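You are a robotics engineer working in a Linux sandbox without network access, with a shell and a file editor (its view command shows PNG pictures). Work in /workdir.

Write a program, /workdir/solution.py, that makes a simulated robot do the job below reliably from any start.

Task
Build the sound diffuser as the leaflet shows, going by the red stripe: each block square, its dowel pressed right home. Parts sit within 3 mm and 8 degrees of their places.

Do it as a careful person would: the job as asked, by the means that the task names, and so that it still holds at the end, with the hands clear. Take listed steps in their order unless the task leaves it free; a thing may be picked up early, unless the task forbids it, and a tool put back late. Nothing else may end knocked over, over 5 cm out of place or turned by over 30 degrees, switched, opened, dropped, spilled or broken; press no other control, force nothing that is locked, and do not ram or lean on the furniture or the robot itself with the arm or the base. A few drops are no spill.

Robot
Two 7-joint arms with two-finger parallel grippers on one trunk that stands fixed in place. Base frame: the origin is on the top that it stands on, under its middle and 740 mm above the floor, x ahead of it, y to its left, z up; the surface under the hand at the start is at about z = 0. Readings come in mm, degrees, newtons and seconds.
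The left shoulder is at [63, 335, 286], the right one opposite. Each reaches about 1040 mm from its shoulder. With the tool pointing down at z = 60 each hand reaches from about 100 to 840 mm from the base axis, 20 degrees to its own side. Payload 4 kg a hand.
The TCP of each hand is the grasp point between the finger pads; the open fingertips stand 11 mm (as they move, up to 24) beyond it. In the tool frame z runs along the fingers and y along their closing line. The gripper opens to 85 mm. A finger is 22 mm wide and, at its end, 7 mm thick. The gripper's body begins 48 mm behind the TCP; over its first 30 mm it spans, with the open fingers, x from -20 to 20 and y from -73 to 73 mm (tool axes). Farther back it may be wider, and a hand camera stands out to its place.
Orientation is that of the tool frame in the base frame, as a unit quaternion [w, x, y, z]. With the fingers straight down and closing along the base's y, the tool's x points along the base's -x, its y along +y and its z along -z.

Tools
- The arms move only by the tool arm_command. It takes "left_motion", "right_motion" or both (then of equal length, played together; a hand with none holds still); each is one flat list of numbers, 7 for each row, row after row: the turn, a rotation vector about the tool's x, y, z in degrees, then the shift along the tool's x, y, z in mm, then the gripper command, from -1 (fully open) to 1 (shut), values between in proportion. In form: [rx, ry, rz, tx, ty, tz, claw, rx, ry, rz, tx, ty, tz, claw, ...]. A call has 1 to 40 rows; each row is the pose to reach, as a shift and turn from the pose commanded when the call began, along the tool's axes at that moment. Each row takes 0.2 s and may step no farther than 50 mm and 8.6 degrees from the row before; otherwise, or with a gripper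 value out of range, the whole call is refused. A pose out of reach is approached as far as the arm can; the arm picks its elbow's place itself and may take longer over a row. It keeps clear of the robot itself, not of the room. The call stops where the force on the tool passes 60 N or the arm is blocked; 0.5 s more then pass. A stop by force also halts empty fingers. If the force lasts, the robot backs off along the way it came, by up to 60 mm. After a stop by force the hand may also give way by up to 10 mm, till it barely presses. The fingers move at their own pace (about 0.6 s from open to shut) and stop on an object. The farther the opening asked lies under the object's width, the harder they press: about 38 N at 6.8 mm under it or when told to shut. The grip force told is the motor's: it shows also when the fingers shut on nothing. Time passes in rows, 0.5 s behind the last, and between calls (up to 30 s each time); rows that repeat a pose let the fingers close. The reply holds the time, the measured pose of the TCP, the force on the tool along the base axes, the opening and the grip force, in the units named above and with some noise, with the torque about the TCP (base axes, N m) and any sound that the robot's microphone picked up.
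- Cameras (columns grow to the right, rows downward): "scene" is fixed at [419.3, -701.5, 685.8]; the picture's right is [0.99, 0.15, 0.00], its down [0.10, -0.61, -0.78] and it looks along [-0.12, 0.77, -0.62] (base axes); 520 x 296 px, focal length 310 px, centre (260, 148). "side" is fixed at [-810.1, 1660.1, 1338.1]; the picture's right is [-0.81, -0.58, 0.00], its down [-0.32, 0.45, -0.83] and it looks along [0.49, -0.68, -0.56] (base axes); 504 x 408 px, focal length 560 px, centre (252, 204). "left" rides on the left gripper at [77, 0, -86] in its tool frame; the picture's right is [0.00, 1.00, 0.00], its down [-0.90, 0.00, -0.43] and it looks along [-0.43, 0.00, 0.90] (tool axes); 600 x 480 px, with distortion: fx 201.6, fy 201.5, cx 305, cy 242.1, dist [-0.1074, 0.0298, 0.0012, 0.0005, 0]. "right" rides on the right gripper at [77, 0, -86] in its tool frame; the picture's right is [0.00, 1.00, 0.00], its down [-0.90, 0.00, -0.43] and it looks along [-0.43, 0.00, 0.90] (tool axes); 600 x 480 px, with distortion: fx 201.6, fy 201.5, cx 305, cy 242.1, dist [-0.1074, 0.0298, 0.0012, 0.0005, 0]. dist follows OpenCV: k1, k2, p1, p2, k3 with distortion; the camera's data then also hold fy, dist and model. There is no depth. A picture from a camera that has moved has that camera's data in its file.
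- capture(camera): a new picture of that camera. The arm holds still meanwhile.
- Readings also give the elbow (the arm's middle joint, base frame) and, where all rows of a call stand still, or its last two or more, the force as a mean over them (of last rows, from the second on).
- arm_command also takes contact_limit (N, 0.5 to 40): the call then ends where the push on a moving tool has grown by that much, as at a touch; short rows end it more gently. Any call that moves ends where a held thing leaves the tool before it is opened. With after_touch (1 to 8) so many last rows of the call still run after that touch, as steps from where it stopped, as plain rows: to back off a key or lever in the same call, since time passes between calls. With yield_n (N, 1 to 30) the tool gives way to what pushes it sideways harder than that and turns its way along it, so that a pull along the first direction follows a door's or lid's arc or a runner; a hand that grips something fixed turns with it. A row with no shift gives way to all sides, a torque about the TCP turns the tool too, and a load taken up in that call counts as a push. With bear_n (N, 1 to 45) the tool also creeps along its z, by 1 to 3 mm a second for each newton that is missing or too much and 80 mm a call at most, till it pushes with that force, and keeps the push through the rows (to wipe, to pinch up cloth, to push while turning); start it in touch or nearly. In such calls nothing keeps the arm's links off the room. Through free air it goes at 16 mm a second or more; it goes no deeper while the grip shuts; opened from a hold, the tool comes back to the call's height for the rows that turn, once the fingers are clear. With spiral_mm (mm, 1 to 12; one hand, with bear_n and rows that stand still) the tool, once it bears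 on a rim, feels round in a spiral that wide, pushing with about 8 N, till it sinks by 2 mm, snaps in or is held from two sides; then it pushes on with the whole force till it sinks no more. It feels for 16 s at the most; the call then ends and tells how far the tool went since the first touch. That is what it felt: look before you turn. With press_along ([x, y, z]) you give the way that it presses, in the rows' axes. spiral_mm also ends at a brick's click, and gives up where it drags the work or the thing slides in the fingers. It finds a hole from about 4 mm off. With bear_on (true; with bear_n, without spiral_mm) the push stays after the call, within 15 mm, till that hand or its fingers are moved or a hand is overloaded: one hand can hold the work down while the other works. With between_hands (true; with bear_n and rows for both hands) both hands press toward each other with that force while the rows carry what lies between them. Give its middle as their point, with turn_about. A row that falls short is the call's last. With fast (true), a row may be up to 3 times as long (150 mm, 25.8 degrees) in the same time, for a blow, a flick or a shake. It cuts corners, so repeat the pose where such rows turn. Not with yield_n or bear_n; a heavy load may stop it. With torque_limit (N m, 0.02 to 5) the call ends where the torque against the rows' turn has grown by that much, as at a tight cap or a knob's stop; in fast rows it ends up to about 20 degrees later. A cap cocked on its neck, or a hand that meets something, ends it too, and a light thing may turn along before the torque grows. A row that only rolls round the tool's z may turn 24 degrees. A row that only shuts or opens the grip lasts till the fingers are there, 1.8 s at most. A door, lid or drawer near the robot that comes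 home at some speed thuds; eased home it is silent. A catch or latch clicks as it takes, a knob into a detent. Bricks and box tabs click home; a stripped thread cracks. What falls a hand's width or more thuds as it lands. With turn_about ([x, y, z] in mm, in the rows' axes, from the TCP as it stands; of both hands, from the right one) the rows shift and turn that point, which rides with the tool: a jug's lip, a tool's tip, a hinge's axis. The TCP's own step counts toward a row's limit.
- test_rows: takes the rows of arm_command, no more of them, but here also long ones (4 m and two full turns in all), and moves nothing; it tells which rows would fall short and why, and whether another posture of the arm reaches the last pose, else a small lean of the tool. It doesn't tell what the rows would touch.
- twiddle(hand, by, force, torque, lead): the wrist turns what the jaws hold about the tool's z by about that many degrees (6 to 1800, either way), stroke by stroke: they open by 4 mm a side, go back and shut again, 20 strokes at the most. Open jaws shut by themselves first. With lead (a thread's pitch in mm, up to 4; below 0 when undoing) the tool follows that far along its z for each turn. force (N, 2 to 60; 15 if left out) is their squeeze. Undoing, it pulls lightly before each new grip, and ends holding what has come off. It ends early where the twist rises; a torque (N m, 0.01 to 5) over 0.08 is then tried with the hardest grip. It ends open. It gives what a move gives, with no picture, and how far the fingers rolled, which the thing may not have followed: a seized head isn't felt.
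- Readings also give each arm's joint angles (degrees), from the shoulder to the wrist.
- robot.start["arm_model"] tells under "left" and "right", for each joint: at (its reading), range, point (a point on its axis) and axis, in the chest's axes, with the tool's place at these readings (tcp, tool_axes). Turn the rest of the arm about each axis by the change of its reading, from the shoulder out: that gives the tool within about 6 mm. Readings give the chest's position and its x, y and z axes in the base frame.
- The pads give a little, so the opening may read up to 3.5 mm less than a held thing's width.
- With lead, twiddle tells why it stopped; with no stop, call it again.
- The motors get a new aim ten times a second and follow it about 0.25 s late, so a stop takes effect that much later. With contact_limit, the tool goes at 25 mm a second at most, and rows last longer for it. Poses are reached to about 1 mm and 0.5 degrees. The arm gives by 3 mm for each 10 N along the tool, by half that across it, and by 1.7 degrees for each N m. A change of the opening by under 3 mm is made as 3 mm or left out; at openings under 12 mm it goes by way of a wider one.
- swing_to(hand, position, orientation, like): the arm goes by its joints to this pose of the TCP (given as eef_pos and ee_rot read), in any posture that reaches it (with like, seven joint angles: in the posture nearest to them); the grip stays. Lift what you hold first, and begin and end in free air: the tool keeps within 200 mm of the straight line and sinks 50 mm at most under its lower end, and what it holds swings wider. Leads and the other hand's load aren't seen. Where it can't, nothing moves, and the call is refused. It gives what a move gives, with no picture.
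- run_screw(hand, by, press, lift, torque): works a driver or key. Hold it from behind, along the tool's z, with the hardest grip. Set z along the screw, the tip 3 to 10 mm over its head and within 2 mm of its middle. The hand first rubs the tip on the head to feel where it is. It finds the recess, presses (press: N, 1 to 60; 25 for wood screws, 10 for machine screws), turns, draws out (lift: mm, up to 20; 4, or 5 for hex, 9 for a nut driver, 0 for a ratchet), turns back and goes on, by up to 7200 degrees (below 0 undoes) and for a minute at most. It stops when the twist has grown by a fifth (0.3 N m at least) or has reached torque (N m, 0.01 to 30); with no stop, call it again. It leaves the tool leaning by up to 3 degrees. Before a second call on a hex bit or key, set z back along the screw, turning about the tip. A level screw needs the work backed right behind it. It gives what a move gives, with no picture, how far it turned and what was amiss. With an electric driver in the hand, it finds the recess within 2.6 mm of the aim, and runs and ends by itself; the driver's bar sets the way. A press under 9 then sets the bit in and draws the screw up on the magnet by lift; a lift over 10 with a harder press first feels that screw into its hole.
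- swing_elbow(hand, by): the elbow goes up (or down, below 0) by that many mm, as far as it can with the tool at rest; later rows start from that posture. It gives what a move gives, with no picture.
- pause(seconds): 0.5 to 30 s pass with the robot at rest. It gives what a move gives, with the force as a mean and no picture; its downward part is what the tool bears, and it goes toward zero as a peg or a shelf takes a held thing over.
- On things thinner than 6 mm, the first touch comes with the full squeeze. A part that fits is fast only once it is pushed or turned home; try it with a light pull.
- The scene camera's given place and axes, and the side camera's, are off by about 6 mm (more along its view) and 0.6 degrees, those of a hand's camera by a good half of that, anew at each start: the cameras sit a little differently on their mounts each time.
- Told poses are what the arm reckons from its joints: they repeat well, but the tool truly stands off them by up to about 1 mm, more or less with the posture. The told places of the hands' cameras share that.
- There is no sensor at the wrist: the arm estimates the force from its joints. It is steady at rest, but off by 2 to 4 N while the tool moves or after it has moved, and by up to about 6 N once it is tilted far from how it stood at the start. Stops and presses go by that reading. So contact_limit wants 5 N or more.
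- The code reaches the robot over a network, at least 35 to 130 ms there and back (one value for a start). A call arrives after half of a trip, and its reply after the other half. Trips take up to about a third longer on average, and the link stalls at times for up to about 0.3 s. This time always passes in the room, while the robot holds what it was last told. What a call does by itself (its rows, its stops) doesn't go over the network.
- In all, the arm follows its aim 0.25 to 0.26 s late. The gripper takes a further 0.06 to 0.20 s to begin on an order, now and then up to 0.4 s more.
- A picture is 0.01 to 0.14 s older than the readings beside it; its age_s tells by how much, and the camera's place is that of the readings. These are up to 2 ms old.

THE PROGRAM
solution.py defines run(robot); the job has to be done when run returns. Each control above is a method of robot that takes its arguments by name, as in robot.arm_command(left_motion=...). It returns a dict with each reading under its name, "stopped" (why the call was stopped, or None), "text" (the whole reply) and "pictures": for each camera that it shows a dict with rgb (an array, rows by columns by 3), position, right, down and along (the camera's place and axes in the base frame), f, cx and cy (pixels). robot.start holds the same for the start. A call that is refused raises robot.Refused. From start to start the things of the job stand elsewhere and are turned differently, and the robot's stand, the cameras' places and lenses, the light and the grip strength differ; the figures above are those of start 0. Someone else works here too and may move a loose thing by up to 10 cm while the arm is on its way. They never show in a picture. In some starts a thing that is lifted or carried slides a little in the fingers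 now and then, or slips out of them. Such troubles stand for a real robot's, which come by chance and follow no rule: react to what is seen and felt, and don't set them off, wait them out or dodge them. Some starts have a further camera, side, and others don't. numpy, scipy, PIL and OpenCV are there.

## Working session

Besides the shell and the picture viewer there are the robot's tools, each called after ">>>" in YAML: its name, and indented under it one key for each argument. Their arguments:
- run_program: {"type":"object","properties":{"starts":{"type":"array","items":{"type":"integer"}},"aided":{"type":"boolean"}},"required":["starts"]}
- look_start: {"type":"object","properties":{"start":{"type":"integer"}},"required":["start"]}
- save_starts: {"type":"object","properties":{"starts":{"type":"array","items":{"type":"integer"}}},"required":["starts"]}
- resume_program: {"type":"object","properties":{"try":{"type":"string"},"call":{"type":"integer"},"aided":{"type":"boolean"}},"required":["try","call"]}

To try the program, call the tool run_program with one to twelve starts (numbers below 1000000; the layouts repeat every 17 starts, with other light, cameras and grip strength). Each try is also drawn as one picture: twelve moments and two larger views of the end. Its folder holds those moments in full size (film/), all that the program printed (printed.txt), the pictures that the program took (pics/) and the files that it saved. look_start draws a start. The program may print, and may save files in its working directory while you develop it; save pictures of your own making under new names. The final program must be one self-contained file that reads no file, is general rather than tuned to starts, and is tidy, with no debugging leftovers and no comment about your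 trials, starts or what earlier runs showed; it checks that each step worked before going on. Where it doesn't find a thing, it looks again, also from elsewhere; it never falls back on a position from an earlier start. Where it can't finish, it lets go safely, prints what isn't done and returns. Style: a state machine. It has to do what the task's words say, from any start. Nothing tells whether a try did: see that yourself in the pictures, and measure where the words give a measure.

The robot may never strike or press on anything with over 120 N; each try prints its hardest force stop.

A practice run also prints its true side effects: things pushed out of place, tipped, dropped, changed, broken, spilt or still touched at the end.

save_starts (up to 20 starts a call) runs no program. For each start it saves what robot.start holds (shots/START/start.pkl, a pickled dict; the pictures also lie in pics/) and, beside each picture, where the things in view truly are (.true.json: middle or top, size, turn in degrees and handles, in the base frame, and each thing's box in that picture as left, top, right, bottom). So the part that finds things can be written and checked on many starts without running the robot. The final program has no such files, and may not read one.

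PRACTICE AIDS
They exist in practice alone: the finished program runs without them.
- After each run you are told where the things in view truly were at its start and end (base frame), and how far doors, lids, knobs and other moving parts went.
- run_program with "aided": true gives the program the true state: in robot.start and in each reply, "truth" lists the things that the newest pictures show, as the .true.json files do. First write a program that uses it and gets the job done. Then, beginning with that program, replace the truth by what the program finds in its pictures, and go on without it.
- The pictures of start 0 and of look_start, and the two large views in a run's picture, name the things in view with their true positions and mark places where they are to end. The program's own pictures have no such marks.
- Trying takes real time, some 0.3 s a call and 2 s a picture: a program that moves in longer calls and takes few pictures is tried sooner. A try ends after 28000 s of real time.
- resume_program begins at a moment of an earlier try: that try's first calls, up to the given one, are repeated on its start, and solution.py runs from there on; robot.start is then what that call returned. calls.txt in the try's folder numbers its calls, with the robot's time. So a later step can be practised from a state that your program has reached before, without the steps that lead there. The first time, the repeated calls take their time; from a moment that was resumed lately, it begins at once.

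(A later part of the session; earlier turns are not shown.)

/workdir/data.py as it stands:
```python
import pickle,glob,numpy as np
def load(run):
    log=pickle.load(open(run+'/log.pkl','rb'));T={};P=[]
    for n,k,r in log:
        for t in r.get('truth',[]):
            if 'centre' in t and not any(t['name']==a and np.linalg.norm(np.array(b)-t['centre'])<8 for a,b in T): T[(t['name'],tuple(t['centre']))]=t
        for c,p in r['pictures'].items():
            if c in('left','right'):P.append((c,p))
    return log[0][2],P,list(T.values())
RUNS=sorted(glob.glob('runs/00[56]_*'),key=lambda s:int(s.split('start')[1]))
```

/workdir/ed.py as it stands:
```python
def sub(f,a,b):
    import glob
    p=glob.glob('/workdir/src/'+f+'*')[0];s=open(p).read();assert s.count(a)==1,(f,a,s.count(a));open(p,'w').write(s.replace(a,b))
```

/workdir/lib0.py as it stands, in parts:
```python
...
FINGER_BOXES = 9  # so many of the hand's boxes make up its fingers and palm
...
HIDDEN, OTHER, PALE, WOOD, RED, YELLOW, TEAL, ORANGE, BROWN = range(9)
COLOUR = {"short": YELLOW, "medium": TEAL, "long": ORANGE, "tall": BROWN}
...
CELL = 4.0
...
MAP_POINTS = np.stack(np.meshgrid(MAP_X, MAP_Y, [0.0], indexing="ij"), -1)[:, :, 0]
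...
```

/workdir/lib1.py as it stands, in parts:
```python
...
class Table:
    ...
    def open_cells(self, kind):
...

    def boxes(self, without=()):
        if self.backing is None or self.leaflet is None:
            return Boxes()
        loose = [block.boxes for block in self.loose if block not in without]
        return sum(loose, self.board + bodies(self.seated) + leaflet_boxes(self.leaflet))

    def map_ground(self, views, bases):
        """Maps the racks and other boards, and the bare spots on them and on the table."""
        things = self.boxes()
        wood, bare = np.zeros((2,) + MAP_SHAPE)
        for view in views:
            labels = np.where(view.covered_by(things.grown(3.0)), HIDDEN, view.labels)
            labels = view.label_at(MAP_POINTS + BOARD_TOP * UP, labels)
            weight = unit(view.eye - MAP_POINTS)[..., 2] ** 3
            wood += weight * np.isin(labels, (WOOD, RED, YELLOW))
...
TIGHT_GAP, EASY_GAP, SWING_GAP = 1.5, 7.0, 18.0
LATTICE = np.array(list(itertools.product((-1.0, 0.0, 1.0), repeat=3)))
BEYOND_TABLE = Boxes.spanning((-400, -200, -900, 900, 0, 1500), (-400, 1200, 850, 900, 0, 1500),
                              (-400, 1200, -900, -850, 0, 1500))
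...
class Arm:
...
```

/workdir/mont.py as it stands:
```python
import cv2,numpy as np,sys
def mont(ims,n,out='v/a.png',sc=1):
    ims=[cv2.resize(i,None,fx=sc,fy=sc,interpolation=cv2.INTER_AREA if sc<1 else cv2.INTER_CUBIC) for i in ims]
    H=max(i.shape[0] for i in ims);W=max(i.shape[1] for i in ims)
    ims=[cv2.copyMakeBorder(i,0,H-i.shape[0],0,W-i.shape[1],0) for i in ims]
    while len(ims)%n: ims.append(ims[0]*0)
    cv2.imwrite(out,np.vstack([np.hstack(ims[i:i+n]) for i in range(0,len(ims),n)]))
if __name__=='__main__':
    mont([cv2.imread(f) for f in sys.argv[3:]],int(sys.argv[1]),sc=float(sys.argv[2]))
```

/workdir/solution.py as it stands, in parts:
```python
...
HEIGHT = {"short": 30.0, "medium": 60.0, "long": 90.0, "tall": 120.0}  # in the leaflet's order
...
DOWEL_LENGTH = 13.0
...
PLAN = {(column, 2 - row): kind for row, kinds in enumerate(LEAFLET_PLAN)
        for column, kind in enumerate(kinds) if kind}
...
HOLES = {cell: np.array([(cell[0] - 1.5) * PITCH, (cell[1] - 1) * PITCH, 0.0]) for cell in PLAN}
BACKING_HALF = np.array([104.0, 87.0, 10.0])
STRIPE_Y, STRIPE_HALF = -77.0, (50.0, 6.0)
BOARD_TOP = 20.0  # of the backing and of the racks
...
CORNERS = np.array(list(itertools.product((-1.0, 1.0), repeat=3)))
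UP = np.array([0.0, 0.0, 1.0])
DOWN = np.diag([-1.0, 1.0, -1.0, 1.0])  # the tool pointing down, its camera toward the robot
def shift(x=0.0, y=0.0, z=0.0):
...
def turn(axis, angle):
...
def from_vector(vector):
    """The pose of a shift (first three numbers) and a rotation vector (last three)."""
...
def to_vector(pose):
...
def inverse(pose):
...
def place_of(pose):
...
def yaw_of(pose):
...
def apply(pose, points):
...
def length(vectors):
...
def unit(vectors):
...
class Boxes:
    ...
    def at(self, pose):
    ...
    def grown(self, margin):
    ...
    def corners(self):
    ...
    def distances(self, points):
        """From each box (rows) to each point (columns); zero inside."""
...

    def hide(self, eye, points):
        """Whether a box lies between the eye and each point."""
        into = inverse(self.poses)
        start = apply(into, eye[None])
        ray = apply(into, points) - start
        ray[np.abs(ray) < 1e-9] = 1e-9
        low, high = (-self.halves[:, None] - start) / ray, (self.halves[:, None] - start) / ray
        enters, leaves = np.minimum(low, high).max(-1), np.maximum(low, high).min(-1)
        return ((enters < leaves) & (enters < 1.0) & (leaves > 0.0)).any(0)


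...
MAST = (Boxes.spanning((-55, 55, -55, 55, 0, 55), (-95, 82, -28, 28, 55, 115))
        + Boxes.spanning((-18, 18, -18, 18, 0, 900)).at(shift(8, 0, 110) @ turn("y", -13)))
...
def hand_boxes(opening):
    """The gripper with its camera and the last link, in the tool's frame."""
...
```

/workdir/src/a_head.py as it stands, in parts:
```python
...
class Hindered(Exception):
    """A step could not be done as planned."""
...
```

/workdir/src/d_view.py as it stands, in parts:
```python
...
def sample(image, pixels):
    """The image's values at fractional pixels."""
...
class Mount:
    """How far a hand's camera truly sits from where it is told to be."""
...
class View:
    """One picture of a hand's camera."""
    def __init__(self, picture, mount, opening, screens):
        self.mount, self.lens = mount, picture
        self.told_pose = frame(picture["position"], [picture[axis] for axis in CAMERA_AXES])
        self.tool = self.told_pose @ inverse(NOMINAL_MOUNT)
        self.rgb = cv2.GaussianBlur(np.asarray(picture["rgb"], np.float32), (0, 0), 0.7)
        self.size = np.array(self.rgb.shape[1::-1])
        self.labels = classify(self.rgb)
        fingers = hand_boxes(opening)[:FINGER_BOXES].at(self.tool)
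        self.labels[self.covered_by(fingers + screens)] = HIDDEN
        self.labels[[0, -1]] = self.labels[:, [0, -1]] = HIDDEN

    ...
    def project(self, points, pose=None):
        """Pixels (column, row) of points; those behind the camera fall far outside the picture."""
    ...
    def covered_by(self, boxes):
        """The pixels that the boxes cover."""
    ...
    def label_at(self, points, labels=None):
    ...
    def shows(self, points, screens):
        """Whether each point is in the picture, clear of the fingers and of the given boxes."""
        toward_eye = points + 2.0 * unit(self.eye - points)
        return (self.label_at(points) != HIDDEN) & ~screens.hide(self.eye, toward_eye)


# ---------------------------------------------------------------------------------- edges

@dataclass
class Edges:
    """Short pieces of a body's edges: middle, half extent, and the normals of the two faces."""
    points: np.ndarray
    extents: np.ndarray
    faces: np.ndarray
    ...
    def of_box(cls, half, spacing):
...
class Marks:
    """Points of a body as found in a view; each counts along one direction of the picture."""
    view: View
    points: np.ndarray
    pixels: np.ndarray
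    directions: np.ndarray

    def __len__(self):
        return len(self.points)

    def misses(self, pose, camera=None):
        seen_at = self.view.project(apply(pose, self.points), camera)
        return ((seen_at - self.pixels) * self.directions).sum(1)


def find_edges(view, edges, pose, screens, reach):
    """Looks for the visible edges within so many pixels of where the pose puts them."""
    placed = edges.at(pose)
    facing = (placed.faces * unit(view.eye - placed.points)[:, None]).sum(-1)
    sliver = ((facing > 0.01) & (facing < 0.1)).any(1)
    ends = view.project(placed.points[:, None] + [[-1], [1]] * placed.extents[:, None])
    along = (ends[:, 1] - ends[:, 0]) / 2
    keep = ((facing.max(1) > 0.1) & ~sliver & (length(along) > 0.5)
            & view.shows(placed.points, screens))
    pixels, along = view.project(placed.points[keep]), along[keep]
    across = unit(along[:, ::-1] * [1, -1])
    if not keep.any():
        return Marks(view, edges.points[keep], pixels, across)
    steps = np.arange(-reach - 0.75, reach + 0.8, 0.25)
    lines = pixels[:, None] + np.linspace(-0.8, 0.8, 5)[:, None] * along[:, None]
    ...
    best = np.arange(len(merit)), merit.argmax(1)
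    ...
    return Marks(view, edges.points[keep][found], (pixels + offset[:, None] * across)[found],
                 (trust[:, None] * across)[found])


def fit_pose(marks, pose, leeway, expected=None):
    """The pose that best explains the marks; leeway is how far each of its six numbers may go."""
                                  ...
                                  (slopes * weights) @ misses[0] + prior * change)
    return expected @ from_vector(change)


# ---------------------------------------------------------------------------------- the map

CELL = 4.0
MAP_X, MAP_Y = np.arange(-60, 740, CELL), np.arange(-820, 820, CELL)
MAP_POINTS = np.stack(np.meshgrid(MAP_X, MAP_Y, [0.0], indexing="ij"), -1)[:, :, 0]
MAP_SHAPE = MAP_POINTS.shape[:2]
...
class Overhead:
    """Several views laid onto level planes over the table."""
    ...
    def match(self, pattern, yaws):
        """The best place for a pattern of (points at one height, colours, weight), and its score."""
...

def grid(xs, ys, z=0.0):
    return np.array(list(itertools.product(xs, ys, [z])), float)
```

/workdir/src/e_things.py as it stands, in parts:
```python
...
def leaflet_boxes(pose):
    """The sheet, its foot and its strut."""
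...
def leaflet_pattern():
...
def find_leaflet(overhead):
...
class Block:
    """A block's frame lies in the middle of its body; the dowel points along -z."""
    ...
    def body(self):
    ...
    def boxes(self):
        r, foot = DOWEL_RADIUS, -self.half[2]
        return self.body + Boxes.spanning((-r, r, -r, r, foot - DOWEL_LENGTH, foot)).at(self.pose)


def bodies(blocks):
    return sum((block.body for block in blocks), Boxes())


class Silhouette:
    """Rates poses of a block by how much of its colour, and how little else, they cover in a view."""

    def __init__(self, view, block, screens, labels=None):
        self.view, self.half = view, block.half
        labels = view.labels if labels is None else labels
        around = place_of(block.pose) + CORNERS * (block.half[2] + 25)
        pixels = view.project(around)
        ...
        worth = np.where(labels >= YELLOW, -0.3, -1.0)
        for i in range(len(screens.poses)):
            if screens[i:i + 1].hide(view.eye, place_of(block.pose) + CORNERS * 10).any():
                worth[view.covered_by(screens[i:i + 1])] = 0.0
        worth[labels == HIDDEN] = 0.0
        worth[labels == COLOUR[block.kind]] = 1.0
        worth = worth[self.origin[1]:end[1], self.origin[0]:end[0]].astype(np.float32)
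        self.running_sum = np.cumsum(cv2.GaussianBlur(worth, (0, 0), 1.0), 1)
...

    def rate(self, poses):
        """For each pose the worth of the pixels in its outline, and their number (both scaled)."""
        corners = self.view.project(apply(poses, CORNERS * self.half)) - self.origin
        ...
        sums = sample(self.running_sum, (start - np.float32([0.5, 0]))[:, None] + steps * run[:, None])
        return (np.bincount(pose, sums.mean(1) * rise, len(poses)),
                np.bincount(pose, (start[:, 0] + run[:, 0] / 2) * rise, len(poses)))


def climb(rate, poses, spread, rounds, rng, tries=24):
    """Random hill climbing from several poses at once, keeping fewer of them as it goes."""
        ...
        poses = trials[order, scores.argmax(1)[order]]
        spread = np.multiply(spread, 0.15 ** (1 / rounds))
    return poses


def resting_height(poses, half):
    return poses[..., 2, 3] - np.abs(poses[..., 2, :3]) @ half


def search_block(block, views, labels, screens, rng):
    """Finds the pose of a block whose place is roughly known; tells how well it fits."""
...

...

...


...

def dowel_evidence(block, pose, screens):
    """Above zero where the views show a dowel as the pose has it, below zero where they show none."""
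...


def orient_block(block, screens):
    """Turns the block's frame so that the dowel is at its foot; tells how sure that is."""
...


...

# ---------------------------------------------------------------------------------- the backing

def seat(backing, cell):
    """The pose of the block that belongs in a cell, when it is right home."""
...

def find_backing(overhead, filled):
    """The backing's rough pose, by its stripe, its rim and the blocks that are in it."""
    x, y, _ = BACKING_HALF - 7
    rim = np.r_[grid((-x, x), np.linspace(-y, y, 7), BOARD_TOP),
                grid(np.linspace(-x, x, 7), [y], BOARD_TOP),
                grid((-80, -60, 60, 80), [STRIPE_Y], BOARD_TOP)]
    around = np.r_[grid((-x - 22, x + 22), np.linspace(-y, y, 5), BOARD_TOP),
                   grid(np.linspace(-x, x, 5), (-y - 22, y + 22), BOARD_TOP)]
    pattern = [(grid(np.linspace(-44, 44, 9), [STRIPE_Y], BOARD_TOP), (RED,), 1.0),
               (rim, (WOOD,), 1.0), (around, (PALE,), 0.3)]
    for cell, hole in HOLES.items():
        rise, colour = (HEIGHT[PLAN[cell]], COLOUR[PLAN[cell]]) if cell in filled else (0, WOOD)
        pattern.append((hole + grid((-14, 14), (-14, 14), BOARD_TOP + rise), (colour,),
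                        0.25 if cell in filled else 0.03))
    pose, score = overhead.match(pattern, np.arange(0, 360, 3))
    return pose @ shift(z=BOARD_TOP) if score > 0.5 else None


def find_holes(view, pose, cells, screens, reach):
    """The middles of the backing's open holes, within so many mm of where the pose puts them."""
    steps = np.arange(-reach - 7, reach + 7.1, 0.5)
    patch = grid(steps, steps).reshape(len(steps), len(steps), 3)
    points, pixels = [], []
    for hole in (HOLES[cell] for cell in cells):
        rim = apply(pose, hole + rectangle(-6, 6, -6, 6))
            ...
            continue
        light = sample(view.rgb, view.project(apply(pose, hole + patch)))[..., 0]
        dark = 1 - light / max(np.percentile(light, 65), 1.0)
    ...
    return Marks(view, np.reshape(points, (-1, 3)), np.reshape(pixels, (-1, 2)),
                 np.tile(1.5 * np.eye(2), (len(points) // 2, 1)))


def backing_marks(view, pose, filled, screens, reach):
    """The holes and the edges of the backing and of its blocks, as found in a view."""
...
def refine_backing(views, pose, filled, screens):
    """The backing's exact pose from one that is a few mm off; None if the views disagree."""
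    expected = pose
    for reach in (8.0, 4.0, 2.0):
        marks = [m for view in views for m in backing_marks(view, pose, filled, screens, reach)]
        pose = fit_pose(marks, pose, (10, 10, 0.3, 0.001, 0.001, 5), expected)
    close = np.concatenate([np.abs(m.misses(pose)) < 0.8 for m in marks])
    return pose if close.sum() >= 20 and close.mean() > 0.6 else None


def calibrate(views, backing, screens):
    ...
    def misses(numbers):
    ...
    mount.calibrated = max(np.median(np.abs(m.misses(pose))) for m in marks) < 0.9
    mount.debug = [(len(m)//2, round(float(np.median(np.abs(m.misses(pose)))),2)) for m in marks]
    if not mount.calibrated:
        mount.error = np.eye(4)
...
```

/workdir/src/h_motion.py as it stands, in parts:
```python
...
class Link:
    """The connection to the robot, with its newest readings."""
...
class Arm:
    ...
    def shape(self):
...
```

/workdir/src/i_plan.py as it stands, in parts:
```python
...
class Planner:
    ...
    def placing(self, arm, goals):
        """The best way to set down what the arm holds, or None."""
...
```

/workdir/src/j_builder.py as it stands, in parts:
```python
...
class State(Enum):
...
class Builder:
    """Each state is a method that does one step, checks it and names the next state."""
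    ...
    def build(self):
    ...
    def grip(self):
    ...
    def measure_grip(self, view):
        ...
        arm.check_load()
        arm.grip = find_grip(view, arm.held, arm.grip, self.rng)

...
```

```bash
cd /workdir && python3 - <<'EOF'
from ed import sub
import re
sub('d_','''        fingers = hand_boxes(opening)[:FINGER_BOXES].at(self.tool)
        self.labels[self.covered_by(fingers + screens)] = HIDDEN
''','''        self.labels[self.covered_by(screens) & (self.labels < RED)] = HIDDEN
        self.labels[self.covered_by(hand_boxes(opening)[:FINGER_BOXES].at(self.tool))] = HIDDEN
''')
sub('d_','''        return (self.label_at(points) != HIDDEN) & ~screens.hide(self.eye, toward_eye)
''','''        return (self.label_at(points) != HIDDEN) & ~screens.hide(self.eye, toward_eye)

    def agreement(self, pattern, screens):
        """The share of a pattern that shows its colours; not a number if little of it is in sight."""
        points = np.concatenate([points for points, *_ in pattern])
        right = np.concatenate([np.isin(self.label_at(points), colours)
                                for points, colours, *_ in pattern])
        seen = self.shows(points, screens)
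        return right[seen].mean() if seen.mean() > 0.4 else np.nan
''')
sub('d_','''    directions: np.ndarray

''','''    directions: np.ndarray
    sought: int

''')
sub('d_','return Marks(view, edges.points[keep], pixels, across)','return Marks(view, edges.points[keep], pixels, across, 0)')
sub('d_','(trust[:, None] * across)[found])','(trust[:, None] * across)[found], len(found))')
sub('d_','''    return expected @ from_vector(change)
''','''    return expected @ from_vector(change)


def support(marks, pose):
    """The share of all that was sought which was found right where the pose puts it."""
    found = sum(np.sum(np.abs(m.misses(pose)) < 0.8) for m in marks)
    return found / (sum(m.sought for m in marks) + 2)
''')
p='/workdir/src/e_things.py';s=open(p).read()
a=s.index('def search_block');b=s.index('def dowel_evidence')
s=s[:a]+'''def rating(block, views, screens):
    """A function that rates poses of the block by its silhouettes."""
    silhouettes = [Silhouette(view, block, screens) for view in views]

    def rate(poses):
        lowest = poses[:, 2, 3] - np.abs(poses[:, 2, :3]) @ block.half
        return np.mean([s.rate(poses) for s in silhouettes], 0) - 0.02 * np.maximum(-2 - lowest, 0)

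    return rate


def search_block(block, screens, rng):
    """The pose of a block whose place is roughly known."""
    rate = rating(block, block.views, screens)
    starts = [turn("z", yaw) for yaw in range(0, 90, 22)]
    starts += [turn("z", yaw) @ turn("x", 90) for yaw in range(0, 180, 15)]
    starts += [turn("z", yaw) @ turn("x", 42) @ turn("z", roll)
               for yaw in range(0, 360, 30) for roll in (0, 45)]
    poses = shift(*place_of(block.pose)) @ np.array(starts)
    best = climb(rate, poses, (6, 6, 7, 10, 10, 14), 12, rng)
    if block.kind == "short":
        others = [best @ turn("x", 90), best @ turn("y", 90)]
    else:
        others = [best @ turn("z", 30), best @ turn("z", -30)]
    return climb(rate, np.array(2 * [best, *others]), (2, 2, 2, 4, 4, 6), 10, rng)


def refine_block(block, pose, views, screens, leeway=(4, 4, 4, 6, 6, 6)):
    """How well the block's edges fit near a pose, and the pose at which they fit best."""
    edges, expected = Edges.of_box(block.half, 7), pose
    for reach in (3.5, 2.5, 1.5):
        marks = [find_edges(view, edges, pose, screens, reach) for view in views]
        pose = fit_pose(marks, pose, leeway, expected)
    return support(marks, pose), pose


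def find_grip(view, kind, grip, rng):
    """The tool's pose in the frame of the block it holds, which can only slide between the pads."""
    block = Block(kind, view.tool @ inverse(grip))
    leeway = (3, 0.7, 3, 0.5, 4, 0.5)
    fit, pose = refine_block(block, block.pose, [view], Boxes(), leeway)
    rate = rating(block, [view], Boxes())
    starts = view.tool @ turn("y", np.arange(-40, 41, 8)) @ inverse(grip)
    slid = climb(rate, starts, (4, 0, 4, 0, 6, 0), 12, rng)
    slid_fit, slid = refine_block(block, slid, [view], Boxes(), leeway)
    looks, slid_looks = rate(np.array([pose, slid]))
    note("grip", fit, slid_fit, looks, slid_looks, to_vector(inverse(block.pose) @ pose), to_vector(inverse(block.pose) @ slid))
    if slid_fit + 3 * slid_looks > fit + 3 * looks + 0.05:
        pose = slid
    return inverse(pose) @ view.tool


'''+s[b:]
a=s.index('def orient_block');b=s.index('# ---------------------------------------------------------------------------------- the backing')
s=s[:a]+'''def orient_block(block, screens, trust=0.0):
    """Turns the block's frame over if its views show the dowel at the other end."""
    flipped = block.pose @ turn("x", 180)
    if dowel_evidence(block, flipped, screens) > dowel_evidence(block, block.pose, screens) + trust:
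        block.pose = flipped


VOXELS = MAP_POINTS[::2, ::2, None] + np.arange(12.0, 190.0, 2 * CELL)[:, None] * UP


def find_blocks(views, wanted, known, rng):
    """Finds up to so many blocks of each kind apart from the known boxes, where the views agree."""
    voxels = VOXELS.reshape(-1, 3)
    labels = np.array([view.label_at(voxels) for view in views])
    plain, coloured = (labels != HIDDEN) & (labels < YELLOW), (labels >= YELLOW).sum(0)
    found = []
    for kind, count in wanted.items():
        hits = (labels == COLOUR[kind]).sum(0)
        near = np.flatnonzero(hits >= 2)
        near = near[known.distances(voxels[near]).min(0) > 8]
        against = sum(row[near] & ~known.hide(view.eye, voxels[near]) for view, row in zip(views, plain))
        votes = np.zeros(len(voxels))
        votes[near] = hits[near] / (0.6 * hits[near] + 0.4 * coloured[near] + against + 0.7)
        candidates = {}
        for _ in range(count + 4):
            smooth = ndimage.gaussian_filter(votes.reshape(VOXELS.shape[:3]) ** 2, 1.3).ravel()
            if smooth.max() < 0.15 or sum(merit > 0.6 for merit in candidates.values()) >= count:
                break
            seed = voxels[smooth.argmax()]
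            votes[near[length(voxels[near] - seed) < 25]] = 0
            screens = known + bodies(found + list(candidates))
            block, merit = block_at(seed, kind, views, screens, rng)
            note("block", kind, place_of(block.pose), merit, len(block.views))
            if merit > 0.35:
                candidates[block] = merit
                votes[near[block.body.distances(voxels[near])[0] < 14]] = 0
        found += sorted(candidates, key=candidates.get, reverse=True)[:count]
    return found


def block_at(place, kind, views, screens, rng):
    """The block that fits best around a place, and how well (0 to 1)."""
    views = sorted((view for view in views if view.shows(place[None], screens)[0]),
                   key=lambda view: length(view.eye - place))
    block = Block(kind, shift(*place), views[:6])
    if len(views) < 2:
        return block, 0.0
    fit, block.pose = refine_block(block, search_block(block, screens, rng), block.views, screens)
    shares = np.array([view.agreement(block.pattern, screens) for view in views])
    if np.isfinite(shares).sum() < 2 or screens.distances(place_of(block.pose)[None]).min() < 10:
        return block, 0.0
    return block, fit * np.nanmean(shares)


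'''+s[b:]
open(p,'w').write(s)
sub('e_','''def resting_height(poses, half):
    return poses[..., 2, 3] - np.abs(poses[..., 2, :3]) @ half


''','')
sub('e_','''        spread = np.multiply(spread, 0.15 ** (1 / rounds))
    return poses
''','''        spread = np.multiply(spread, 0.15 ** (1 / rounds))
    return poses[0]
''')
sub('e_','''    def __init__(self, view, block, screens, labels=None):
        self.view, self.half = view, block.half
        labels = view.labels if labels is None else labels
''','''    def __init__(self, view, block, screens):
        self.view, self.half, labels = view, block.half, view.labels
''')
sub('e_','''        for i in range(len(screens.poses)):
            if screens[i:i + 1].hide(view.eye, place_of(block.pose) + CORNERS * 10).any():
                worth[view.covered_by(screens[i:i + 1])] = 0.0
        worth[labels == HIDDEN] = 0.0
        worth[labels == COLOUR[block.kind]] = 1.0
''','''        own = labels == COLOUR[block.kind]
        worth[own] = np.where(view.covered_by(screens)[own], 0.0, 1.0)
        in_front = screens.crossings(view.eye, block.body.grown(-8.0).corners()[0]).any(1)
        worth[(labels == HIDDEN) | view.covered_by(screens[in_front])] = 0.0
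''')
sub('e_','''        """For each pose the worth of the pixels in its outline, and their number (both scaled)."""''','''        """For each pose the worth of the pixels in its outline, summed along that outline."""''')
sub('e_','''        return (np.bincount(pose, sums.mean(1) * rise, len(poses)),
                np.bincount(pose, (start[:, 0] + run[:, 0] / 2) * rise, len(poses)))
''','''        return np.bincount(pose, sums.mean(1) * rise, len(poses))
''')
sub('e_','''foot - DOWEL_LENGTH, foot)).at(self.pose)
''','''foot - DOWEL_LENGTH, foot)).at(self.pose)

    @property
    def pattern(self):
        return [(apply(self.pose, LATTICE * (self.half - 7)), (COLOUR[self.kind],))]
''')
sub('e_','''(len(points) // 2, 1)))''','''(len(points) // 2, 1)), sought)''')
sub('e_','''    points, pixels = [], []
''','''    points, pixels, sought = [], [], 0
''')
sub('e_','''        light = sample(''','''        sought += 2
        light = sample(''')
sub('e_','''    """The backing's exact pose from one that is a few mm off; None if the views disagree."""
    expected = pose
    for reach in (8.0, 4.0, 2.0):
        marks = [m for view in views for m in backing_marks(view, pose, filled, screens, reach)]
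        pose = fit_pose(marks, pose, (10, 10, 0.3, 0.001, 0.001, 5), expected)
    close = np.concatenate([np.abs(m.misses(pose)) < 0.8 for m in marks])
    return pose if close.sum() >= 20 and close.mean() > 0.6 else None
''','''    """How well the backing fits within a few mm of a pose, and where it fits best."""
    expected = shift(z=BOARD_TOP - pose[2, 3]) @ pose
    for reach in (7.0, 4.0, 2.0):
        marks = [m for view in views for m in backing_marks(view, pose, filled, screens, reach)]
        pose = fit_pose(marks, pose, (3, 3, 0.3, 0.001, 0.001, 2), expected)
    note("backing", support(marks, pose), [(len(m), m.sought) for m in marks[:2]], place_of(pose), yaw_of(pose))
    return support(marks, pose), pose
''')
sub('e_','''    mount.debug = [(len(m)//2, round(float(np.median(np.abs(m.misses(pose)))),2)) for m in marks]
''','''    note("mount", numbers, [(len(m)//2, round(float(np.median(np.abs(m.misses(pose)))),2)) for m in marks])
''')
sub('b_','''    def hide(self, eye, points):
        """Whether a box lies between the eye and each point."""
''','''    def hide(self, eye, points):
        return self.crossings(eye, points).any(0)

    def crossings(self, eye, points):
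        """Whether each box (rows) lies between the eye and each point (columns)."""
''')
sub('b_','''return ((enters < leaves) & (enters < 1.0) & (leaves > 0.0)).any(0)''','''return (enters < leaves) & (enters < 1.0) & (leaves > 0.0)''')
sub('g_','LATTICE = np.array(list(itertools.product((-1.0, 0.0, 1.0), repeat=3)))\n','')
sub('b_','UP = np.array','LATTICE = np.array(list(itertools.product((-1.0, 0.0, 1.0), repeat=3)))\nUP = np.array')
sub('f_','''    def boxes(self, without=()):
        if self.backing is None or self.leaflet is None:
''','''    def loose_of(self, kind):
        return [block for block in self.loose if block.kind == kind]

    @property
    def due(self):
        """The kind of block whose turn it is."""
        return next((kind for kind in HEIGHT if self.open_cells(kind)), None)

    def missing(self, held):
        return {kind: len(self.open_cells(kind)) - len(self.loose_of(kind))
                - (held is not None and held.kind == kind) for kind in HEIGHT}

    def neighbours(self, cell):
        return [other for other in self.filled if np.abs(np.subtract(other, cell)).max() == 1]

    def rim_height(self, cell):
        """How high above its seat a block must be to move freely."""
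        return max([HEIGHT[PLAN[other]] for other in self.neighbours(cell)], default=DOWEL_LENGTH)

    def open_side(self, cell):
        """The way from a cell's middle that leads away from its neighbours."""
        offsets = np.array([cell, *self.neighbours(cell)]) - cell
        return -self.backing[:3, :2] @ (offsets.max(0) + offsets.min(0))

    def cell_under(self, block):
        """The open cell of its kind in which a block stands square, home or not."""
        for cell in self.open_cells(block.kind):
            off = inverse(seat(self.backing, cell)) @ block.pose
            if (length(off[:2, 3]) < 5 and off[2, 3] < DOWEL_LENGTH - 3 and off[2, 2] > 0.99
                    and abs((yaw_of(off) + 45) % 90 - 45) < 8):
                return cell
        return None

    def boxes(self, without=()):
        if self.backing is None:
''')
sub('f_','''    def map_ground(self''','''    def find_fixtures(self, views):
        overhead = Overhead(views)
        backing, leaflet = find_backing(overhead, self.filled), find_leaflet(overhead)
        if backing is None or leaflet is None:
            return False
        self.backing, self.leaflet = refine_backing(views, backing, self.filled, Boxes())[1], leaflet
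        self.ground = np.minimum(self.ground, BOARD_TOP + HEIGHT["tall"])
        return True

    def calibrate(self, views):
        backing = calibrate(views, self.backing, Boxes()) if views else None
        if backing is not None:
            self.backing = backing
        return backing is not None

    def find_loose(self, views, arms, rng):
        bases = MAST + arms[0].kinematics.column + arms[1].kinematics.column
        before, self.loose = self.loose, []
        wanted = self.missing(arms[0].held or arms[1].held)
        self.loose = find_blocks(views, wanted, self.screens() + bases, rng)
        for block in self.loose:
            orient_block(block, self.screens(block))
            block.times_shifted = sum(old.times_shifted for old in before
                                      if length(place_of(old.pose) - place_of(block.pose)) < 25)
        self.map_ground(views, bases)

    def screens(self, block=None):
        """All that may hide a block or the backing from a camera."""
        others = [other for other in self.loose if other is not block]
        return bodies(self.seated + others) + leaflet_boxes(self.leaflet)[:1]

    def confirm(self, view, arm):
        """Checks that the things near enough to be seen well are where they were."""
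        things = [(f"a {block.kind} block", block.pose, block.pattern, self.screens(block), 0.4)
                  for block in self.loose]
        things += [("the backing", self.backing, placed(backing_pattern(self.filled), self.backing),
                    self.screens(), 0.7),
                   ("the leaflet", self.leaflet, placed(leaflet_pattern(), self.leaflet),
                    self.screens(), 0.55)]
        for name, pose, pattern, screens, least in things:
            sight = view.eye - place_of(pose)
            if length(sight) < 450 and unit(sight)[2] > 0.25:
                share = view.agreement(pattern, screens + arm.load.at(view.tool).grown(2.0))
                if share < 0.85: note("confirm", name, place_of(pose), share)
                if share < least:
                    raise Hindered(f"{name} is not where it was")

    def track_backing(self, view, arm):
        screens = bodies(self.loose) + arm.load.at(view.tool).grown(1.0)
        fit, pose = refine_backing([view], self.backing, self.filled, screens)
        if fit < 0.4:
            raise Hindered("the backing does not show as it should")
        self.backing = pose

    def look_closely(self, block, view, rng):
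        """Corrects a loose block's pose by a view from close by."""
        screens = self.screens(block)
        block.views = [view] + block.views[:4]
        views = block.views[:3]
        nearby = climb(rating(block, [view] + views, screens), np.array(4 * [block.pose]),
                       (4, 4, 4, 5, 5, 5), 12, rng)
        fits = [refine_block(block, pose, views, screens) for pose in (block.pose, nearby)]
        fit, pose = fits[int(fits[1][0] > fits[0][0] + 0.05)]
        note("close", block.kind, fits[0][0], fits[1][0], to_vector(inverse(block.pose) @ pose))
        if fit < 0.4:
            raise Hindered(f"the {block.kind} block does not show as it should")
        block.pose = pose
        orient_block(block, screens, trust=1.0)

    def map_ground(self''')
sub('e_','''def find_backing(overhead, filled):
    """The backing's rough pose, by its stripe, its rim and the blocks that are in it."""
''','''def backing_pattern(filled):
    """The backing's stripe, its rim and the blocks that are in it."""
''')
p='/workdir/src/e_things.py';s=open(p).read()
a=s.index('    x, y, _ = BACKING_HALF - 7');b=s.index('def find_holes')
s=s[:a]+'''    x, y, _ = BACKING_HALF - 7
    rim = np.r_[grid((-x, x), np.linspace(-y, y, 9)), grid(np.linspace(-x, x, 9), [y]),
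                grid((-80, -60, 60, 80), [STRIPE_Y])]
    pattern = [(grid(np.linspace(-44, 44, 9), [STRIPE_Y]), (RED,), 1.0), (rim, (WOOD,), 1.0)]
    for cell in filled:
        top = HOLES[cell] + grid((-13, 13), (-13, 13), HEIGHT[PLAN[cell]])
        pattern.append((top, (COLOUR[PLAN[cell]],), 0.25))
    return pattern


def find_backing(overhead, filled):
    x, y, _ = BACKING_HALF + 15
    around = np.r_[grid((-x, x), np.linspace(-y, y, 5)), grid(np.linspace(-x, x, 5), (-y, y))]
    pattern = backing_pattern(filled) + [(around, (PALE,), 0.3)]
    pose, score = overhead.match(placed(pattern, shift(z=BOARD_TOP)), np.arange(0, 360, 3))
    note("rough backing", place_of(pose), yaw_of(pose), score)
    return pose @ shift(z=BOARD_TOP) if score > 0.5 else None


'''+s[b:]
open(p,'w').write(s)
sub('d_','''def grid(xs''','''def placed(pattern, pose):
    return [(apply(pose, points), *rest) for points, *rest in pattern]


def grid(xs''')
sub('j_','find_grip(view, arm.held, arm.grip','find_grip(view, arm.held.kind, arm.grip')
EOF
cat > dev_tail.py <<'EOF'


# ---- development only
import pickle as _pk, time as _time, traceback as _tb, builtins as _bi, copy as _copy
np.set_printoptions(precision=1, suppress=True, linewidth=250)
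_LOG, _OUT, _T = [], [], [0.0]
def _f(a): return f"{a:.2f}" if isinstance(a, (float, np.floating)) else str(a)
def note(*a): _OUT.append("      " + " ".join(map(_f, a)))
def print(*a): _OUT.append("!! " + " ".join(map(str, a))); _bi.print(f"[{len(_LOG)}]", *a)
_call = Link.call
def _logged(self, control, **k):
    r = _call(self, control, **k)
    _LOG.append((control, k, {a: b for a, b in r.items() if a != "pictures"}))
    side = k.get("hand") or ("left" if "left_motion" in k else "right" if "right_motion" in k else None)
    if "time" in r: _T[0] = r["time"]
    if side:
        extra = {a: b for a, b in k.items() if a in ("contact_limit", "bear_n")}
        off = np.abs(np.array(k["like"]) - r[side + "_joint angles"]).max().round(1) if "like" in k else ""
        _OUT.append(f"   #{len(_LOG)} {control[:5]} {side[0]} {extra or ''} {r[side+'_eef_pos']} F{r[side+'_wrist_force']} o{r[side+'_opening']} {off} {r.get('heard') or ''} {(r['stopped'] or '')[:110]}")
    if control == "capture": _OUT.append(f"   #{len(_LOG)} pic {k['camera']}")
    return r
Link.call = _logged
_glide = Arm.glide
def _g(self, goal, *a, **k):
    r = _glide(self, goal, *a, **k)
    _OUT[-1] += f" err{place_of(self.pose) - place_of(goal)} {length(to_vector(inverse(goal) @ self.pose)[3:]):.2f}"
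    return r
Arm.glide = _g
_SNAP = {}
_look = Builder.look
def _l(self, arm):
    v = _look(self, arm); t = self.table
    _SNAP[len(_LOG)] = dict(side=arm.side, state=_STATE[0], mount=arm.mount.error, opening=arm.opening, held=arm.held and arm.held.kind, grip=arm.grip,
        backing=t.backing, leaflet=t.leaflet, filled=list(t.filled), loose=[(b.kind, b.pose) for b in t.loose], joints={a.side: a.joints for a in self.arms},
        block=self.block and (self.block.kind, self.block.pose), ground=t.ground, spots=t.spots, cell=self.placing and self.placing.cell, goal=self.placing and self.placing.goal)
    return v
Builder.look = _l
_STATE = [None]
def _wrap(name):
    f = getattr(Builder, name)
    def g(self):
        _STATE[0] = name; _OUT.append(f"== {name} t={_T[0]:.0f} #{len(_LOG)}")
        s = f(self)
        if name == "choose" and s is State.APPROACH:
            j = self.job; tool = j.block.pose @ j.grip
            _OUT.append(f"JOB {j.block.kind} {place_of(j.block.pose)} axis{j.block.pose[:3,2]} {j.arm.side} cost {j.cost:.1f} phi {np.degrees(np.arccos(np.clip(-j.grip[2,2],-1,1))):.0f} cam {j.grip[2,0]:.1f} lean {np.degrees(np.arccos(np.clip(-tool[2,2],-1,1))):.0f} open {j.opening} -> {j.placing.cell or place_of(j.placing.goal)}")
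        if name == "choose": _save()
        if _STOP and _STOP(self, name): return State.DONE
        return s
    setattr(Builder, name, g)
for _s in State:
    if _s is not State.DONE: _wrap(_s.name.lower())
_STOP = lambda b, name: b.setbacks > 5 or _T[0] > 1800
def _save():
    open("trace.txt", "w").write("\n".join(_OUT) + "\n"); _pk.dump((_START[0], _LOG, _SNAP), open("log.pkl", "wb"))
_START = []
def run(robot):
    _START.append({k: v for k, v in robot.start.items() if k != "pictures"})
    try: Builder(robot).build()
    except Exception: print(_tb.format_exc()[-900:])
    finally: _save(); _bi.print("sim time", _T[0], "calls", len(_LOG))
EOF
cat > mk.sh <<'EOF'
#!/bin/bash
cd /workdir
cat src/[a-z]_*.py dev_tail.py > solution.py
[ -n "$1" ] && echo "$1" >> solution.py
(cat src/[a-z]_*.py; echo 'def note(*a): print("     ",*[f"{x:.2f}" if isinstance(x,(float,np.floating)) else x for x in a]) if VERBOSE else None'; echo 'VERBOSE=[]'; echo 'np.set_printoptions(precision=1, suppress=True, linewidth=250)') > lib.py
python3 -c "import solution"
EOF
chmod +x mk.sh; ./mk.sh '_STOP = lambda b, name: b.setbacks > 1 or len(b.table.filled) > 2'
cat > t_v2.py <<'EOF'
from lib import *
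from data import *
import time
VERBOSE.append(1)
for run in ['runs/006_start11','runs/006_start13']:
    st,P,T=load(run)
    class R: start=st
    b=Builder(R);M={a.side:a.mount for a in b.arms};t0=time.time()
    V=[View(p,M[c],85,MAST) for c,p in P];t=b.table
    print(t.find_fixtures(V),[t.calibrate([v for v in V if v.mount is m]) for m in M.values()])
    t.find_loose(V,b.arms,b.rng);print(t.missing(None),time.time()-t0)
    for v in V: t.confirm(v,b.arms[0])
EOF
python3 t_v2.py
```

```text
      rough backing [ 320. -172.    0.] -6.00 0.78
      backing 0.42 [(0, 20), (9, 46)] [ 318.1 -171.    20.8] -6.17
      mount [-0.7  0.9  2.1  0.3  0.2 -0.4  0.7  0.3 -0.7  0.6] [(10, 0.1), (10, 0.1), (10, 0.11), (10, 0.06)]
      mount [ 2.1 -2.8 -7.7  0.3  0.1 -0.1  1.8  0.4 -0.8  0.1] [(10, 0.13), (6, 0.2), (10, 0.07), (10, 0.11), (10, 0.11), (10, 0.21)]
True [True, True]
      block short [ 205.2 -330.2   34.2] 0.85 6
      block short [200.4 260.6  20.2] 0.88 6
      block short [ 119.3 -466.6   27.8] 0.92 3
      block medium [217.6 -34.8  19.4] 0.66 6
      block medium [ 290.2 -380.3   49.2] 0.82 6
      block long [ 468.  -369.1   19.3] 0.87 6
      block long [374.   69.3  65. ] 0.89 6
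      block long [289.1 119.6  65.6] 0.95 6
      block tall [506.5 175.5  20.1] 0.94 6
      block tall [ 512.9 -419.4   19.6] 0.87 6
{'short': 0, 'medium': 0, 'long': 0, 'tall': 0} 3.460514545440674
      confirm a long block [ 468.  -369.1   19.3] 0.55
      confirm the leaflet [ 472.9 -127.5   -0. ] 0.76
      rough backing [300.  44.   0.] -63.00 0.91
      backing 0.37 [(20, 20), (20, 43)] [301.6  43.2  21.1] -64.48
      mount [ 0.6 -2.2  3.2 -0.   0.2 -0.1  1.2 -0.1 -1.6  0. ] [(7, 0.24), (10, 0.22), (10, 0.12), (10, 0.1), (8, 0.1)]
      mount [-2.6  1.6  0.6 -0.  -0.3  0.5  1.1 -0.7  0.5 -0. ] [(10, 0.06), (10, 0.14), (10, 0.07), (10, 0.08)]
True [True, True]
      block short [ 220.7 -101.9   20. ] 0.83 6
      block short [189.  385.9  25.3] 0.91 4
      block short [  91.9 -237.1   27. ] 0.83 3
      block medium [ 289.  -230.4   50.6] 0.81 6
      block medium [187.2 233.4  48.6] 0.92 6
      block long [ 374.4 -180.7   65.2] 0.84 6
      block long [475.  207.6  19.9] 0.87 6
      block long [272.4 283.1  64.2] 0.96 6
      block tall [482.6 351.4  18.6] 0.81 6
      block tall [508. 124.  20.] 0.00 0
      block tall [ 380.8 -288.3   79.2] 0.28 6
      block tall [ 380.9 -288.    80. ] 0.34 5
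      block tall [ 379.3 -290.4   78.8] 0.31 6
      block tall [516. 140.  44.] 0.00 0
{'short': 0, 'medium': 0, 'long': 0, 'tall': 1} 3.241936206817627
```

>>> run_program:
  starts: [6,4]
  aided: true

```text
start 6: the program ran to its end; ended at 319 s after 179 calls; force stops 0; side effects: none; picture: runs/007_start6/film.png
truly, at the start (base frame, mm): diffuser backing middle [254.0, -73.0, 10.0], turned -53.0 degrees; long block middle [290.0, 170.0, 59.0], turned -90.0 degrees; tall block middle [375.0, 220.0, 74.0], turned -90.0 degrees; short block middle [79.0, 163.0, 22.0], turned -22.0 degrees; medium block middle [205.0, 120.0, 44.0], turned -90.0 degrees; short block middle [106.0, -427.0, 22.0], turned 19.0 degrees; medium block middle [290.0, -330.0, 44.0], turned -90.0 degrees; long block middle [375.0, 120.0, 59.0], turned -90.0 degrees; short block middle [205.0, -280.0, 29.0], turned -90.0 degrees; tall block middle [375.0, -380.0, 74.0], turned -90.0 degrees; long block middle [375.0, -280.0, 59.0], turned -90.0 degrees; diffuser leaflet middle [547.0, 20.0, 133.0], turned -89.0 degrees; block rack middle [290.0, 170.0, 10.0], turned -90.0 degrees; block stand middle [290.0, -330.0, 10.0], turned -90.0 degrees
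truly, at the end (base frame, mm): diffuser backing middle [254.0, -73.0, 10.0], turned -53.0 degrees; long block middle [290.0, 170.0, 59.0], turned -90.0 degrees; tall block middle [375.0, 220.0, 74.0], turned -90.0 degrees; short block middle [183.0, -48.0, 29.0], turned -53.0 degrees; medium block middle [205.0, 120.0, 44.0], turned -90.0 degrees; short block middle [242.0, -56.0, 29.0], turned 38.0 degrees; medium block middle [290.0, -330.0, 44.0], turned -90.0 degrees; long block middle [375.0, 120.0, 59.0], turned -90.0 degrees; short block middle [325.0, -98.0, 29.0], turned -53.0 degrees; tall block middle [375.0, -380.0, 74.0], turned -90.0 degrees; long block middle [375.0, -280.0, 59.0], turned -90.0 degrees; block rack middle [290.0, 170.0, 10.0], turned -90.0 degrees; block stand middle [290.0, -330.0, 10.0], turned -90.0 degrees; diffuser leaflet middle [547.0, 20.0, 133.0], turned -89.0 degrees; pink synthesizer lead middle [296.0, 531.0, 10.0]; yellow synthesizer lead middle [297.0, 473.0, 10.0]
sim time 319.2 calls 179

start 4: the program ran to its end; ended at 322 s after 152 calls; force stops 0; side effects: none; picture: runs/007_start4/film.png
truly, at the start (base frame, mm): diffuser backing middle [302.0, -81.0, 10.0], turned -57.0 degrees; long block middle [290.0, 170.0, 59.0], turned -90.0 degrees; tall block middle [291.0, 335.0, 25.0], turned 92.0 degrees; short block middle [94.0, 221.0, 22.0], turned -164.0 degrees; medium block middle [205.0, 120.0, 44.0], turned -90.0 degrees; short block middle [158.0, -385.0, 21.0], turned 42.0 degrees; medium block middle [289.0, -331.0, 44.0], turned -86.0 degrees; long block middle [477.0, 198.0, 20.0], turned -45.0 degrees; short block middle [201.0, -287.0, 29.0], turned -86.0 degrees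; tall block middle [492.0, -387.0, 20.0], turned 92.0 degrees; long block middle [370.0, -275.0, 59.0], turned -86.0 degrees; diffuser leaflet middle [574.0, -66.0, 133.0], turned -90.0 degrees; block stand middle [289.0, -331.0, 10.0], turned -86.0 degrees; block rack middle [290.0, 170.0, 10.0], turned -90.0 degrees
truly, at the end (base frame, mm): diffuser backing middle [303.0, -82.0, 10.0], turned -57.0 degrees; long block middle [290.0, 170.0, 59.0], turned -90.0 degrees; tall block middle [291.0, 335.0, 25.0], turned 92.0 degrees; short block middle [292.0, -64.0, 29.0], turned -147.0 degrees; medium block middle [205.0, 120.0, 44.0], turned -90.0 degrees; short block middle [373.0, -112.0, 29.0], turned 33.0 degrees; medium block middle [289.0, -331.0, 44.0], turned -86.0 degrees; long block middle [477.0, 198.0, 20.0], turned -45.0 degrees; short block middle [234.0, -52.0, 29.0], turned -57.0 degrees; tall block middle [492.0, -387.0, 20.0], turned 92.0 degrees; long block middle [370.0, -275.0, 59.0], turned -86.0 degrees; diffuser leaflet middle [574.0, -66.0, 133.0], turned -90.0 degrees; block stand middle [289.0, -331.0, 10.0], turned -86.0 degrees; block rack middle [290.0, 170.0, 10.0], turned -90.0 degrees; pink synthesizer lead middle [296.0, 531.0, 10.0]; yellow synthesizer lead middle [297.0, 473.0, 10.0]
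sim time 321.7 calls 152
```

```bash
cd /workdir && cat > t_v3.py <<'EOF'
from lib import *
from data import *
from mont import mont
PAL=np.array([(0,0,0),(70,70,70),(170,170,170),(150,200,230),(0,0,255),(0,255,255),(160,160,0),(0,128,255),(90,20,120)],np.uint8)
if __name__=='__main__':
  ims=[]
  for run,pt in (('runs/006_start13',(375,-280,80)),('runs/006_start3',(299,-400,20))):
    st,P,T=load(run);n=0
    for c,p in P:
        v=View(p,Mount(),85,MAST);u=v.project(np.array([pt],float))[0].astype(int)
        if 60<u[0]<540 and 60<u[1]<400 and c=='right' and n<4:
            n+=1
            for im in (p['rgb'][...,::-1],PAL[v.labels]): ims.append(cv2.resize(im[u[1]-60:u[1]+60,u[0]-60:u[0]+60],None,fx=3,fy=3,interpolation=cv2.INTER_NEAREST))
            print(v.rgb[u[1],u[0]])
  mont(ims,4)
EOF
python3 t_v3.py
```

```text
[45.6 27.1 15.5]
[58.6 44.5 35.1]
[56.3 39.7 30.6]
[43.  24.4 15.5]
[129.8 184.3 177.3]
[113.3 167.5 167.6]
[117.2 161.1 153.9]
[48.  66.6 56.7]
```

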